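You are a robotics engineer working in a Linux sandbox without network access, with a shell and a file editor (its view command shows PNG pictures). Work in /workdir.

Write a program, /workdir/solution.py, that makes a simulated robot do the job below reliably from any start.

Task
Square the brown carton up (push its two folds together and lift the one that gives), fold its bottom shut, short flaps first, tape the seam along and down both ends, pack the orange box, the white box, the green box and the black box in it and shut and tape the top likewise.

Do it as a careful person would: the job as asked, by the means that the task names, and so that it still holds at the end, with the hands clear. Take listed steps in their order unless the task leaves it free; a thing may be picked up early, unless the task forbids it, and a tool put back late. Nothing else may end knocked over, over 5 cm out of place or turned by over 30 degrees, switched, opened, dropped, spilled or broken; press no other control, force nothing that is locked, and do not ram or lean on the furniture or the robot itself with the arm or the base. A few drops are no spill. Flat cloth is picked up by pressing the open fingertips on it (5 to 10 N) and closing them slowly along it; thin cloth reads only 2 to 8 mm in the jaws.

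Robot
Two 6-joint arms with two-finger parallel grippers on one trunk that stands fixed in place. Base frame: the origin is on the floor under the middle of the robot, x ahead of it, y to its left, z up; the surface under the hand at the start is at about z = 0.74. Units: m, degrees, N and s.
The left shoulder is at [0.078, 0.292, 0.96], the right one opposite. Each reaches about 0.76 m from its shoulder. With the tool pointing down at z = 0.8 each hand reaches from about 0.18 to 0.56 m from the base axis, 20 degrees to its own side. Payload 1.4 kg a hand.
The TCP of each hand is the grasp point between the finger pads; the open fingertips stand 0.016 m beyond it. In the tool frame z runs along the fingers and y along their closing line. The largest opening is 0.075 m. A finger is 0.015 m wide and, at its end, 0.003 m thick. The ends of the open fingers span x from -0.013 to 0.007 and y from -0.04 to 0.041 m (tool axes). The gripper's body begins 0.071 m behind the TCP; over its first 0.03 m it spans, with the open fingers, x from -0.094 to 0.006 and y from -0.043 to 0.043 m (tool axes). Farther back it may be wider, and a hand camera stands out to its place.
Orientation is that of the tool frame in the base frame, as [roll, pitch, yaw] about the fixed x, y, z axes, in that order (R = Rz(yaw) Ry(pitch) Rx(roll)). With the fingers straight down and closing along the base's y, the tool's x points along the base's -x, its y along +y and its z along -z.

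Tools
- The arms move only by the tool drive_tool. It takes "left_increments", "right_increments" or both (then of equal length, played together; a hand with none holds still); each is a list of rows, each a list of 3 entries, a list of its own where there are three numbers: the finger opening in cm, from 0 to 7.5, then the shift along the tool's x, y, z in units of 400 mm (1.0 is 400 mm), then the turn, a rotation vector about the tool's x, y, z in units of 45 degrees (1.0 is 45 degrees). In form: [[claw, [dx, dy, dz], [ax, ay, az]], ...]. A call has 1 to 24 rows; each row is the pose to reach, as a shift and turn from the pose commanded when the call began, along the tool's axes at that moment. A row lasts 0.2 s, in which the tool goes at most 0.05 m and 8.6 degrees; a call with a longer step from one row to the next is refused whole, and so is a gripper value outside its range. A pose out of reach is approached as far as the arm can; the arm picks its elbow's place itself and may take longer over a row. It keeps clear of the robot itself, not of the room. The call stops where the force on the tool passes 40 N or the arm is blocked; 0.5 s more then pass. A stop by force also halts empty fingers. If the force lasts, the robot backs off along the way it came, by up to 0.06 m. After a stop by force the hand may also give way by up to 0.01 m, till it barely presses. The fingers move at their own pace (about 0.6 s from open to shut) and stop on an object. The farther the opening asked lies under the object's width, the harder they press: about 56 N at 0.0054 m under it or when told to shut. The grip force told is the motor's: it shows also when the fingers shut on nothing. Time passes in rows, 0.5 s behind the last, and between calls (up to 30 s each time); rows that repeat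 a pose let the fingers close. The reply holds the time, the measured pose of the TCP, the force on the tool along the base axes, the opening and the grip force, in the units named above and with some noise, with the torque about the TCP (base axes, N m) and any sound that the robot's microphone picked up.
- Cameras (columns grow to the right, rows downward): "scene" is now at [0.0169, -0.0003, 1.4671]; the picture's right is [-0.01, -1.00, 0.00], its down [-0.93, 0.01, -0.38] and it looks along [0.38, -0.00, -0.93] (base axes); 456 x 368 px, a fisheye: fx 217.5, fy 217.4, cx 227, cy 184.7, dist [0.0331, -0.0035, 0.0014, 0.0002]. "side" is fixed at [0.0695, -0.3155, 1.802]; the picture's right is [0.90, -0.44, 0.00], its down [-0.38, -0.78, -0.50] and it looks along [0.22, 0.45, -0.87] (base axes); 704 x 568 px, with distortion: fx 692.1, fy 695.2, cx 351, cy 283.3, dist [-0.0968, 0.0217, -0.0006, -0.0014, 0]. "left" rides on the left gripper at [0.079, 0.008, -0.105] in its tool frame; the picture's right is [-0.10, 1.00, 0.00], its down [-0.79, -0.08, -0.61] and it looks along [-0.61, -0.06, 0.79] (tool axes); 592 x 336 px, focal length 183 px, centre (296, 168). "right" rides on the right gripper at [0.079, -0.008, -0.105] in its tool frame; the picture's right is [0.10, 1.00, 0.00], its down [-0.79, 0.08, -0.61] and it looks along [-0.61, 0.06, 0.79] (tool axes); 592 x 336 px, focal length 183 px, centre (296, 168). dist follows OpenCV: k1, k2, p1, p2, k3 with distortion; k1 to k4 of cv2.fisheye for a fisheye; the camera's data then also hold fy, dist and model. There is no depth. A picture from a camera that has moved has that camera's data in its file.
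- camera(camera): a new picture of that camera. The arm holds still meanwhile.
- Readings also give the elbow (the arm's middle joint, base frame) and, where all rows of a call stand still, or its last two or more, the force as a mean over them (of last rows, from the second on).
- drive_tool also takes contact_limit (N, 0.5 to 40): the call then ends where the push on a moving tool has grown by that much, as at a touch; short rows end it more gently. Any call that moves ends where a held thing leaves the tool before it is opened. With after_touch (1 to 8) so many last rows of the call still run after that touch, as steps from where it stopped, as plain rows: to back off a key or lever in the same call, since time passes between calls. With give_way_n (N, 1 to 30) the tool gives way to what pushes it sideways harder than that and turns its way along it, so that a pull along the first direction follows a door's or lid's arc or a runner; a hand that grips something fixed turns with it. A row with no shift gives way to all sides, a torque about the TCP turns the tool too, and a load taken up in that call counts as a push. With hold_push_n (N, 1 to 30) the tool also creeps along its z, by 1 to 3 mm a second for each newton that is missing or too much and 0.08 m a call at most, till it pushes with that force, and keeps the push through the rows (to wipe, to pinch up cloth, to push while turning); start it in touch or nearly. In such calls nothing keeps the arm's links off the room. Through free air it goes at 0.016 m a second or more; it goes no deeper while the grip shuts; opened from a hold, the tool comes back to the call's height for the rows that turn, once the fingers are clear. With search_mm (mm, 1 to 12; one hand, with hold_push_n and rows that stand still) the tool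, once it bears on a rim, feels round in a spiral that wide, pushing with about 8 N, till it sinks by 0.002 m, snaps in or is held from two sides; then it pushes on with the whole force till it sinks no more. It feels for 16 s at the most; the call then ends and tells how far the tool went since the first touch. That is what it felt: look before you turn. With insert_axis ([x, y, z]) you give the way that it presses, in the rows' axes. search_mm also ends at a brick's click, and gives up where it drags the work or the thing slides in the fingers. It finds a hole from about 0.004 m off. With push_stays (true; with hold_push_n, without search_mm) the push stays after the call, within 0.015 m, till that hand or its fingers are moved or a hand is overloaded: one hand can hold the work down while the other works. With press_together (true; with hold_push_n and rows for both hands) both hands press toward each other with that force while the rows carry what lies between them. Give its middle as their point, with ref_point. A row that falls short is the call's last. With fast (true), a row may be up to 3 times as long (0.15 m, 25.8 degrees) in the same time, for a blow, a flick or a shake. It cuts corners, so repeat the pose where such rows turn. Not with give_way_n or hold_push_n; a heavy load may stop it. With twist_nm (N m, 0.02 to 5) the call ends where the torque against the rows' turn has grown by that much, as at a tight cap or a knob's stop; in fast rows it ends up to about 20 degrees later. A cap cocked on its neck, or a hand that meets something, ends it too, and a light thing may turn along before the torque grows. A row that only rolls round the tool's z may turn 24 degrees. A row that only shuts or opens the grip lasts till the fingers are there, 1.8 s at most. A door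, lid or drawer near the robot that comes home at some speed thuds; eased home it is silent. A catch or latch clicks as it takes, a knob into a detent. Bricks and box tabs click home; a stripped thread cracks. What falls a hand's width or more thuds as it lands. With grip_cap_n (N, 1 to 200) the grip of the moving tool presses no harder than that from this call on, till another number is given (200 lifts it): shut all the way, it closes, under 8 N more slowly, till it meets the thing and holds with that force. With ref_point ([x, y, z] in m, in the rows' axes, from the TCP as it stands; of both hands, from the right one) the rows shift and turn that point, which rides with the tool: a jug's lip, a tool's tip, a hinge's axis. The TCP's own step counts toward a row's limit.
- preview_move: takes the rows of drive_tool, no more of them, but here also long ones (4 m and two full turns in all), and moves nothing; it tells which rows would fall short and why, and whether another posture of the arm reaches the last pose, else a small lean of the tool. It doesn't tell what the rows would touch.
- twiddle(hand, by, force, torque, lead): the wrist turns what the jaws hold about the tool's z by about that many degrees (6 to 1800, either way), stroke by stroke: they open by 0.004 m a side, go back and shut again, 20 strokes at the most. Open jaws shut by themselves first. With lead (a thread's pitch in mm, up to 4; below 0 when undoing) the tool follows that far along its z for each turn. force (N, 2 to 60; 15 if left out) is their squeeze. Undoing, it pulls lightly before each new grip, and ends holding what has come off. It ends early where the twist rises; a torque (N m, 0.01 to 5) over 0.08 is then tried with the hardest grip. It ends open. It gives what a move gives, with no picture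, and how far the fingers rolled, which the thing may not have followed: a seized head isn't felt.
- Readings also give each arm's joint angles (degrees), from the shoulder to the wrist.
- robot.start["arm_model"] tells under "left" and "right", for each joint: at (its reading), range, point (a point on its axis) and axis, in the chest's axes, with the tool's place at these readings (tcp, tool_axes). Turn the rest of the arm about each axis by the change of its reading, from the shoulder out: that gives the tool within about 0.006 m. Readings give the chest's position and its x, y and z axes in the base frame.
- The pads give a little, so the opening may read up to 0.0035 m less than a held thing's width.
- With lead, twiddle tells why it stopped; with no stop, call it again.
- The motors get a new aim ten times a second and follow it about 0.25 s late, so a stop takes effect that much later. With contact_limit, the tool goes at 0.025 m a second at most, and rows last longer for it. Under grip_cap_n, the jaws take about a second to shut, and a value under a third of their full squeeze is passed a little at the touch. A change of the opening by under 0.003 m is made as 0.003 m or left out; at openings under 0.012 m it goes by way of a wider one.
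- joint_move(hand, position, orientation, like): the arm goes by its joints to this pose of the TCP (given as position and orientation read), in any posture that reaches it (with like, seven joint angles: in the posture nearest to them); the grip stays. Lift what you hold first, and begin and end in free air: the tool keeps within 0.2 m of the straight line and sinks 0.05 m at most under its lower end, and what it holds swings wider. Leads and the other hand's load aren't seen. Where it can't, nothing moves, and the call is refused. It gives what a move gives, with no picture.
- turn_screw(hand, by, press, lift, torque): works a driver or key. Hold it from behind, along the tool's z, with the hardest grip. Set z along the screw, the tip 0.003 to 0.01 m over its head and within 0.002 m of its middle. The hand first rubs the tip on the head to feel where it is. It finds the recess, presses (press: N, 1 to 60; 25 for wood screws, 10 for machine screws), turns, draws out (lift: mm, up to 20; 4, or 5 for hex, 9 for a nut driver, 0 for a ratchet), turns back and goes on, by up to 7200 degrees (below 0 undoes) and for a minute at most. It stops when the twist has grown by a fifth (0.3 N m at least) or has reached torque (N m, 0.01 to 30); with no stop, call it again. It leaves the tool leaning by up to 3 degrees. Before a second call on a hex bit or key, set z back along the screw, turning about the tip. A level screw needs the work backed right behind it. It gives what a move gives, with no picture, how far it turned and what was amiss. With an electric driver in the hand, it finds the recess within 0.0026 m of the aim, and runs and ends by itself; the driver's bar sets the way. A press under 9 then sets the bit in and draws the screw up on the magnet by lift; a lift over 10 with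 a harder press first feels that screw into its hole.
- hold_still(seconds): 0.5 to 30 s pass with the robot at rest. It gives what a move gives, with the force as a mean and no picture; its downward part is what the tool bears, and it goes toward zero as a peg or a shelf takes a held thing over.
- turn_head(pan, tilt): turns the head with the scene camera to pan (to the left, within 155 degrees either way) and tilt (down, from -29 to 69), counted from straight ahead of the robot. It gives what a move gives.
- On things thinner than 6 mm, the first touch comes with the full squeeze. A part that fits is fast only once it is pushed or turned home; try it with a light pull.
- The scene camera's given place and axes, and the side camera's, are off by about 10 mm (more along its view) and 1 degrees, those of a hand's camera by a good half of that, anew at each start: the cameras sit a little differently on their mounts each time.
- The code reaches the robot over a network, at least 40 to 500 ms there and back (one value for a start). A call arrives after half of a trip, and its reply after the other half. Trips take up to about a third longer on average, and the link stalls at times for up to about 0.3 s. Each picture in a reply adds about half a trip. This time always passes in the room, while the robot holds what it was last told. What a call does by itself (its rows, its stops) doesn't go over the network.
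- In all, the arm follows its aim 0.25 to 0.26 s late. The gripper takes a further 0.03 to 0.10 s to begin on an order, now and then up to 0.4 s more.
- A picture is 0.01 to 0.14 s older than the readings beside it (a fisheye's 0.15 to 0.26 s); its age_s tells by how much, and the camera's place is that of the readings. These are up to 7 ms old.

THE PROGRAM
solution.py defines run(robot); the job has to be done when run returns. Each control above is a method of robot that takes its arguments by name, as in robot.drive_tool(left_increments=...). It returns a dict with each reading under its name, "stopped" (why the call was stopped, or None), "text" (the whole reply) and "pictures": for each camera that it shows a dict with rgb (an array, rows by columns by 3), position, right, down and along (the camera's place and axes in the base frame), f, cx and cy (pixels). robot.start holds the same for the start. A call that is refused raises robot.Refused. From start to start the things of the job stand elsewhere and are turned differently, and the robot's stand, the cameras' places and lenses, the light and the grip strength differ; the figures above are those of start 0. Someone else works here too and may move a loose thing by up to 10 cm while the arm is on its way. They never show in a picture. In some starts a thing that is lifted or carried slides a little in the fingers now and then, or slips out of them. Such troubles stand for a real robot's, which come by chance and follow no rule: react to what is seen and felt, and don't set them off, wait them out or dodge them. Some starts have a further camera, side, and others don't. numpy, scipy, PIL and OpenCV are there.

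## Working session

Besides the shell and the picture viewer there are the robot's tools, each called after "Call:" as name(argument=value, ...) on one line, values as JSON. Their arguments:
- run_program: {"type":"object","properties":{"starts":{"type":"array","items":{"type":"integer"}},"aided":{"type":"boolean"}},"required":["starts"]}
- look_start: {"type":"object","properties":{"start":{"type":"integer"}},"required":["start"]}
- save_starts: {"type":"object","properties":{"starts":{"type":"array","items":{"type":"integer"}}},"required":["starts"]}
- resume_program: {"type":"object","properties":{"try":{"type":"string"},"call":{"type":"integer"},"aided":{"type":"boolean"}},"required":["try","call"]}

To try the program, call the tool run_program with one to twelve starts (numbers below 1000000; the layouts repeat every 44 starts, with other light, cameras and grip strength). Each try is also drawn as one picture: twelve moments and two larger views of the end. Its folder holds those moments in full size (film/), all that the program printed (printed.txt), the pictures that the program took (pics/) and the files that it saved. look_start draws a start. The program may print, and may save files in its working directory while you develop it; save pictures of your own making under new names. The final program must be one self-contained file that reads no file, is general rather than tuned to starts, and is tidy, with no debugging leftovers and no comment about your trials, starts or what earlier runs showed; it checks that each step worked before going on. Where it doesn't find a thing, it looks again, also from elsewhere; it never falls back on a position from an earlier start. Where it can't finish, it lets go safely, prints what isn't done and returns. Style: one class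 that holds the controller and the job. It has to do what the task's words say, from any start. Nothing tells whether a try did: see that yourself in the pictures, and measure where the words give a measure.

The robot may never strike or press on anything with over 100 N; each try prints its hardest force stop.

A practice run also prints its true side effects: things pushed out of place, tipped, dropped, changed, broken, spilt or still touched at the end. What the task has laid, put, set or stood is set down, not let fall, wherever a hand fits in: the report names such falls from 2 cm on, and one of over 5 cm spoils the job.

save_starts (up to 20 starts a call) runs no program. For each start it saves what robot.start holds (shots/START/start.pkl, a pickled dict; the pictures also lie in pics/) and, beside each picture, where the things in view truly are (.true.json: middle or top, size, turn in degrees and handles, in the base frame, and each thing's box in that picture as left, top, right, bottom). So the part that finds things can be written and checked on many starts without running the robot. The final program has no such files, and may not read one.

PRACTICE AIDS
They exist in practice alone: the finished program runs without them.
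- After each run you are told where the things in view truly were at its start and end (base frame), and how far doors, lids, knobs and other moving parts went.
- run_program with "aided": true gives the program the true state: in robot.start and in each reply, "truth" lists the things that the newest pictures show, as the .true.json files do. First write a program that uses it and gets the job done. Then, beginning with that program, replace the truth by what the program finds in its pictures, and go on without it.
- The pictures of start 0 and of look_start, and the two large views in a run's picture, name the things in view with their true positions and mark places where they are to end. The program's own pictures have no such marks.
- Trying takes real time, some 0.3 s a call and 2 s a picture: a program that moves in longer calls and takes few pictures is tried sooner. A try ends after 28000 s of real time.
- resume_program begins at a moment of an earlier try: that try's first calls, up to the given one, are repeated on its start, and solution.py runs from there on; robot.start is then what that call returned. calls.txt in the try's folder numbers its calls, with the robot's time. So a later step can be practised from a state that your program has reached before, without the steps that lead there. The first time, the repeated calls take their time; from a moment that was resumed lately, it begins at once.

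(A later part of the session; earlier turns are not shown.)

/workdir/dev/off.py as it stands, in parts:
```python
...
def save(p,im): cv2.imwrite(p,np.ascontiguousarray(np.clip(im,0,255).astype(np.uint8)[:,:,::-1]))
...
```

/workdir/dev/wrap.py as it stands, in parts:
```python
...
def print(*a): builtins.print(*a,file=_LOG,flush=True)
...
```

View /tmp/a.png

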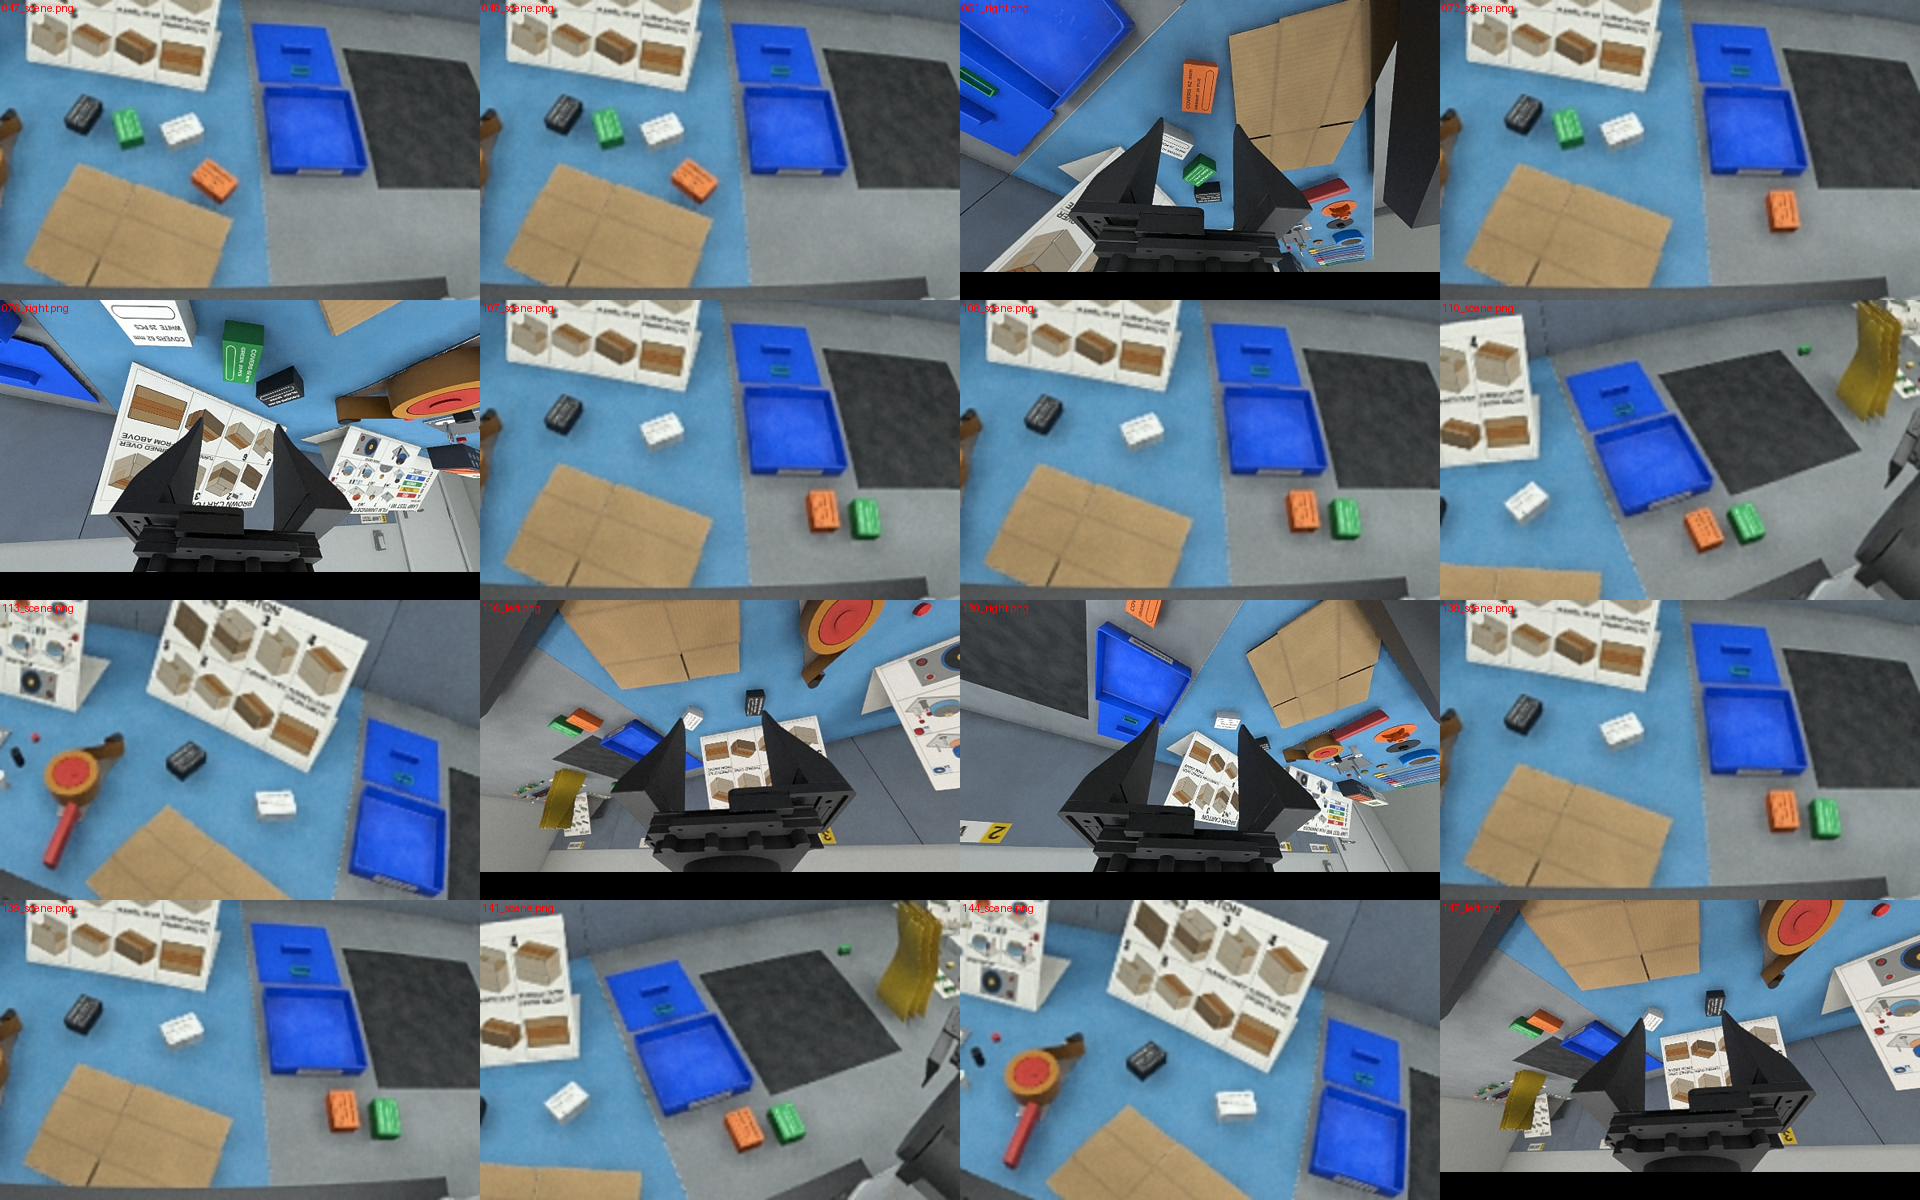

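View /workdir/runs/109_start2013/film.png

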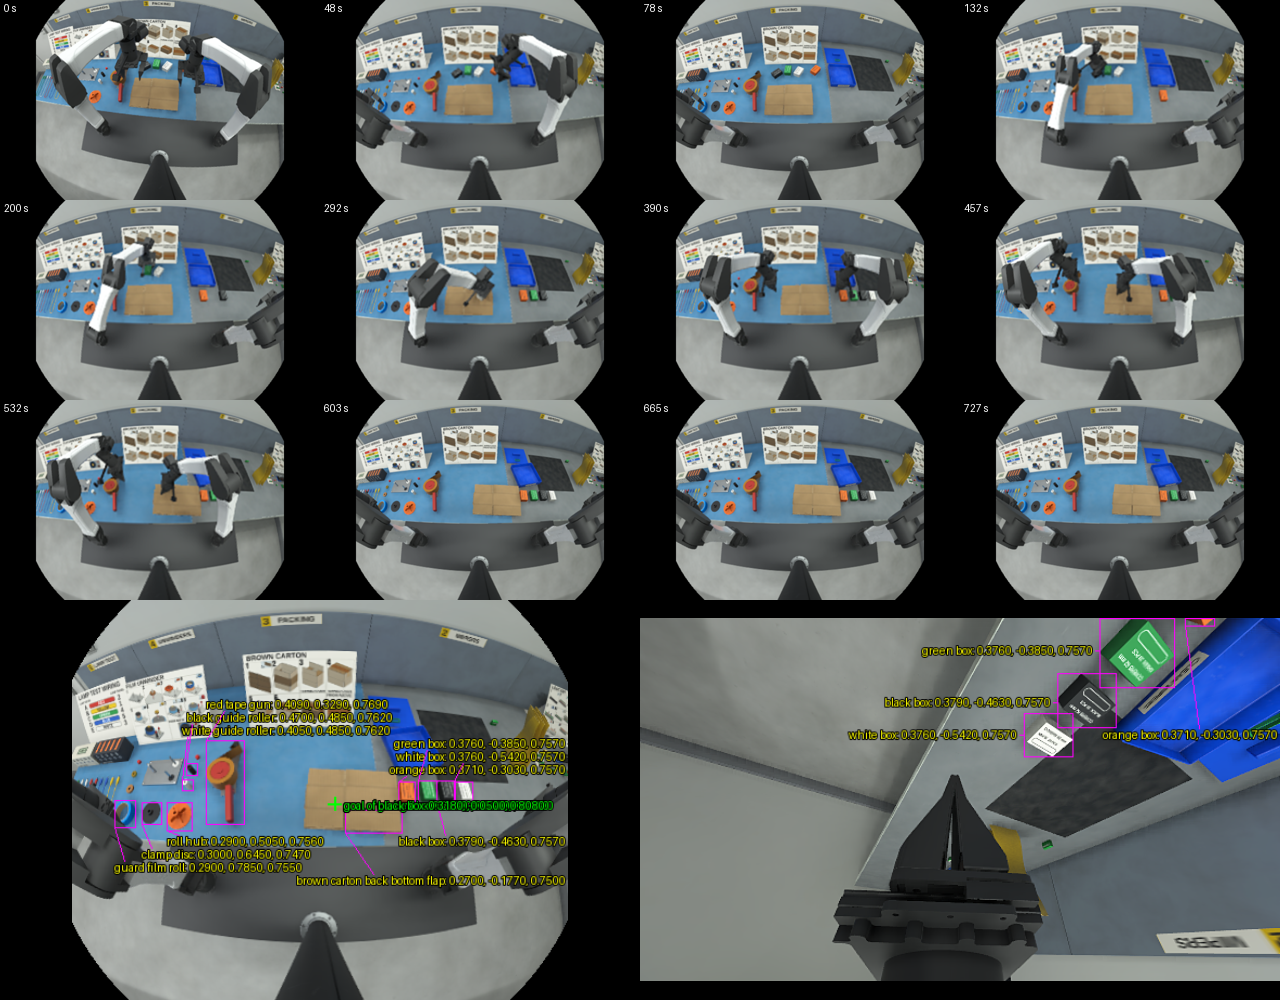

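```bash
cd /workdir; cmp solution.py runs/109_start2022/solution.py && echo "same file as tried"; python3 - <<'E'
from PIL import Image, ImageDraw
import glob,os
for part,starts in enumerate([(2010,2014,2015,2016,2017),(2018,2019,2020,2021,2022)]):
    W=Image.new('RGB',(1980,5*275))
    for r,s in enumerate(starts):
        d='/workdir/runs/109_start%d/pics/'%s
        fs=sorted(((int(f.split('_')[0]),f.split('_')[1][:-4]) for f in os.listdir(d) if f.endswith('.png')))
        pairs=[i for i in range(len(fs)-1) if fs[i][0]>200 and fs[i][1]=='left' and fs[i+1][1]=='right' and fs[i+1][0]-fs[i][0]==1]
        print(s,[fs[i][0] for i in pairs])
        for k,i in enumerate(pairs[-2:]):
            sc=[f for f in fs[:i] if f[1]=='scene'][-1]
            op=lambda f:Image.open(d+'%03d_%s.png'%f).convert('RGB')
            W.paste(op(sc).crop((170,90,320,215)).resize((330,275)),(k*990,r*275))
            W.paste(op(fs[i]).crop((130,0,460,275)),(k*990+330,r*275));W.paste(op(fs[i+1]).crop((130,0,460,275)),(k*990+660,r*275))
            ImageDraw.Draw(W).text((k*990+3,r*275+3),'%d %d'%(s,fs[i][0]),fill=(255,0,0))
    W.save('/tmp/tape109_%d.png'%part)
def n(f): return int(f.split('/')[-1].split('_')[0])
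W=Image.new('RGB',(6*320,4*240))
rows=[[f for f in sorted(glob.glob('runs/109_start2013/pics/*scene.png'),key=n) if n(f)>230][::2][:6],
      [f for f in sorted(glob.glob('runs/109_start2010/pics/*scene.png'),key=n) if n(f)>520][-16:][::2][:6],
      [f for f in sorted(glob.glob('runs/109_start2022/pics/*scene.png'),key=n)][-18:-12],
      [f for f in sorted(glob.glob('runs/109_start2022/pics/*scene.png'),key=n)][-12:-6]]
for r,row in enumerate(rows):
    for i,f in enumerate(row):
        im=Image.open(f).convert('RGB').crop((180,80,380,230)).resize((320,240))
        ImageDraw.Draw(im).text((2,2),f[14:18]+' '+f.split('/')[-1],fill=(255,0,0)); W.paste(im,(i*320,r*240))
W.save('/tmp/b.png')
E
```

```text
same file as tried
2010 [423, 726]
2014 [449, 712]
2015 [418, 702]
2016 [425, 683]
2017 [414, 687]
2018 [435, 716]
2019 [427, 690]
2020 [412, 677]
2021 [416, 726]
2022 [406, 688]
```

View /tmp/tape109_0.png

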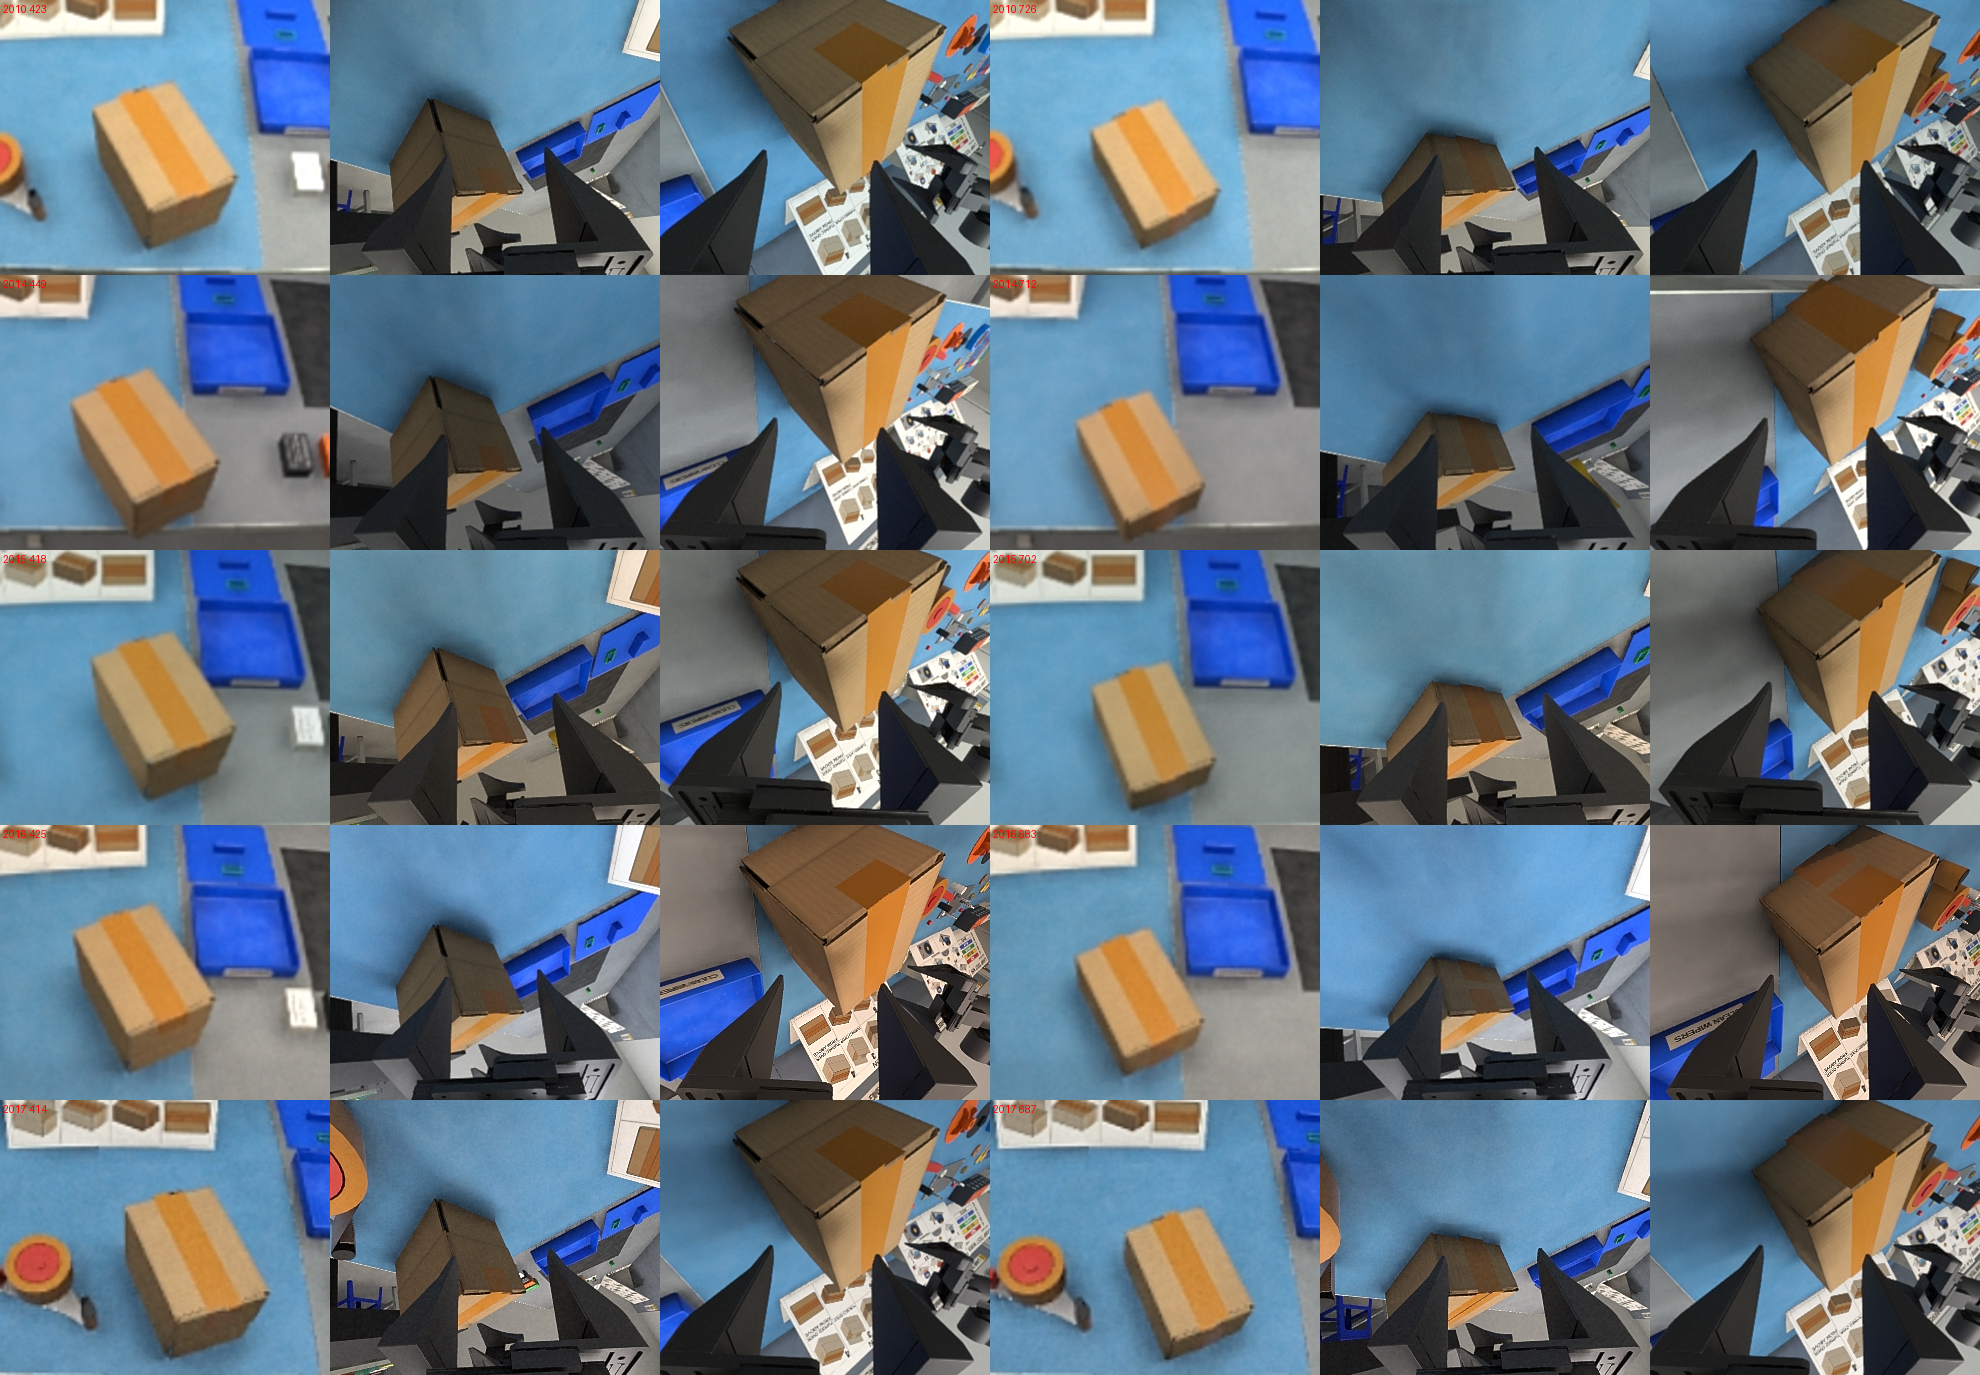

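View /tmp/tape109_1.png

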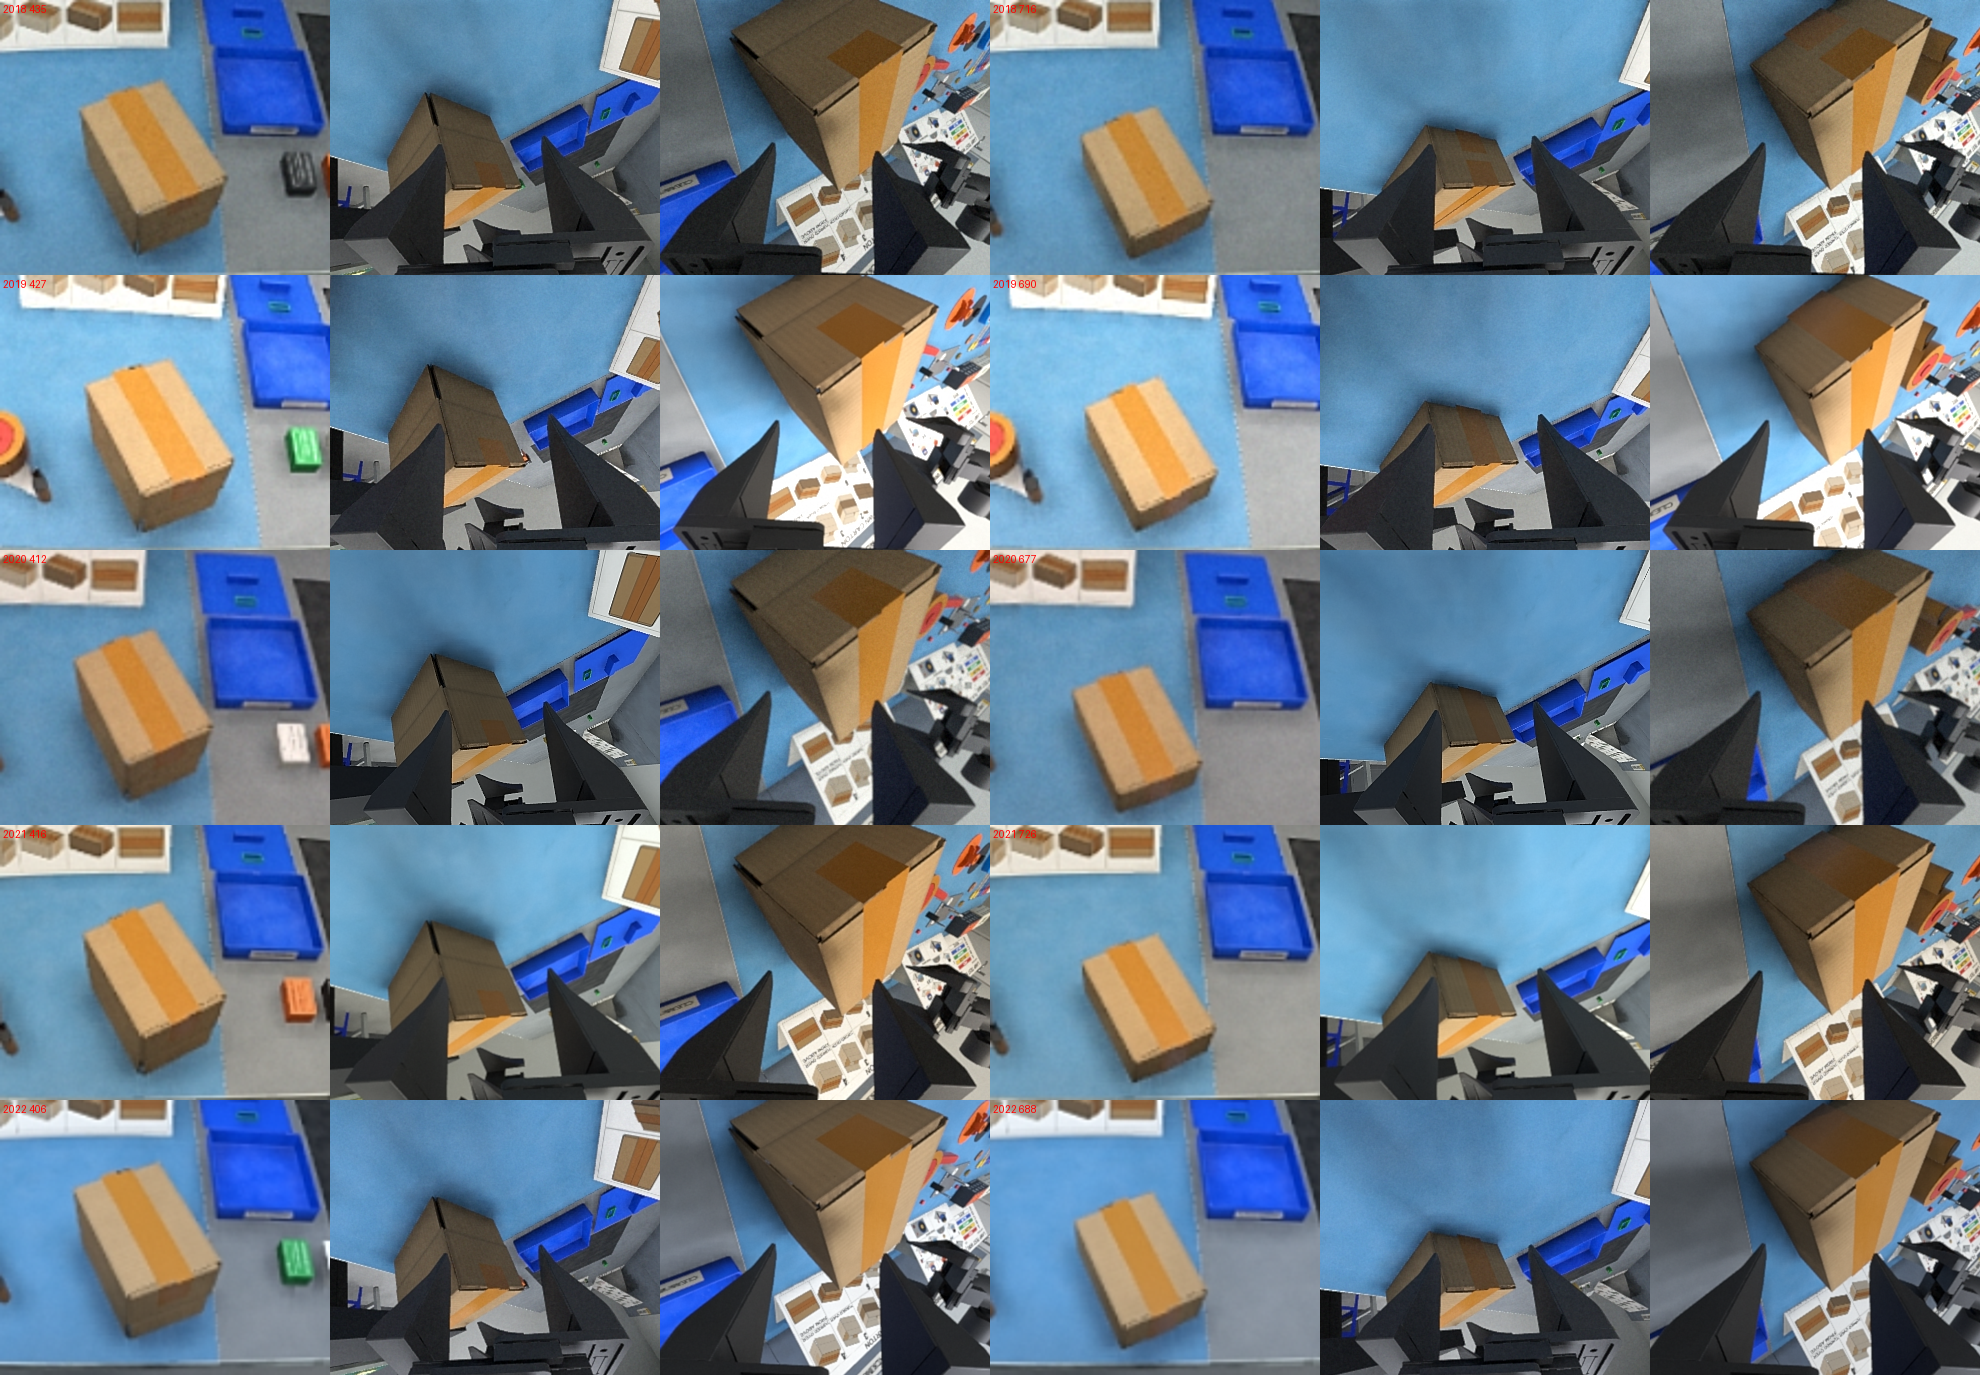

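View /tmp/b.png

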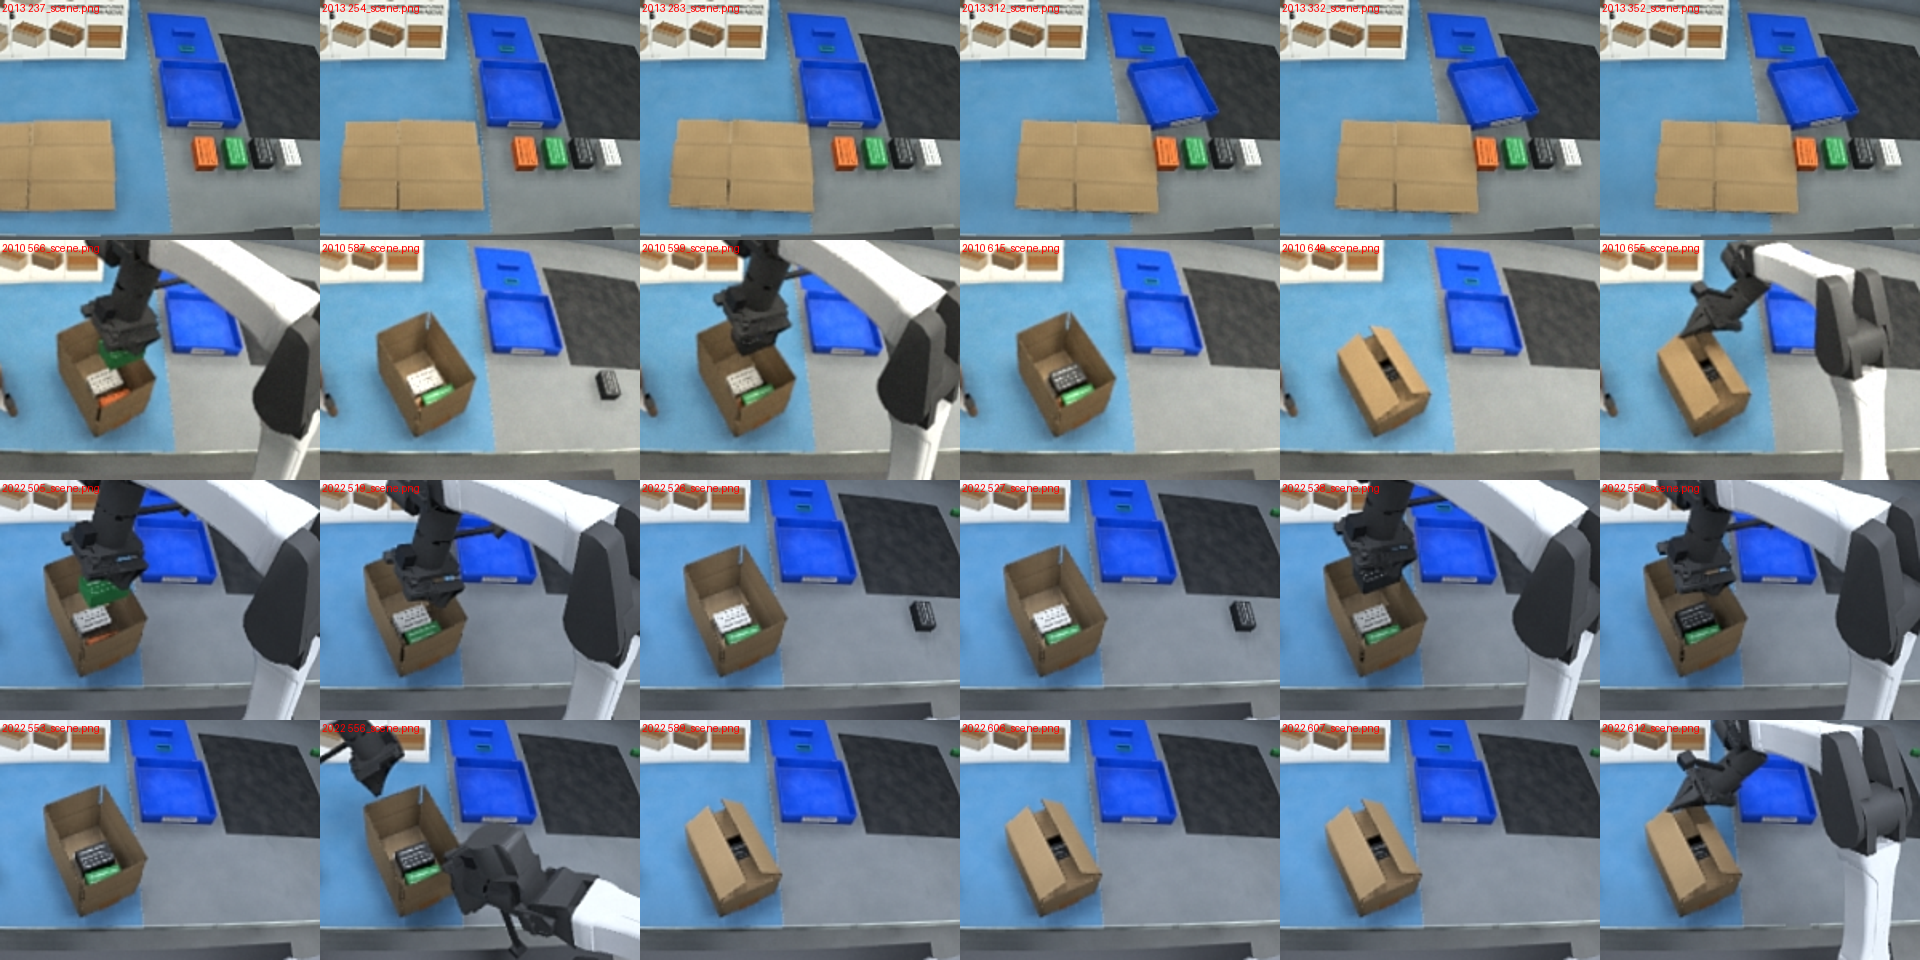

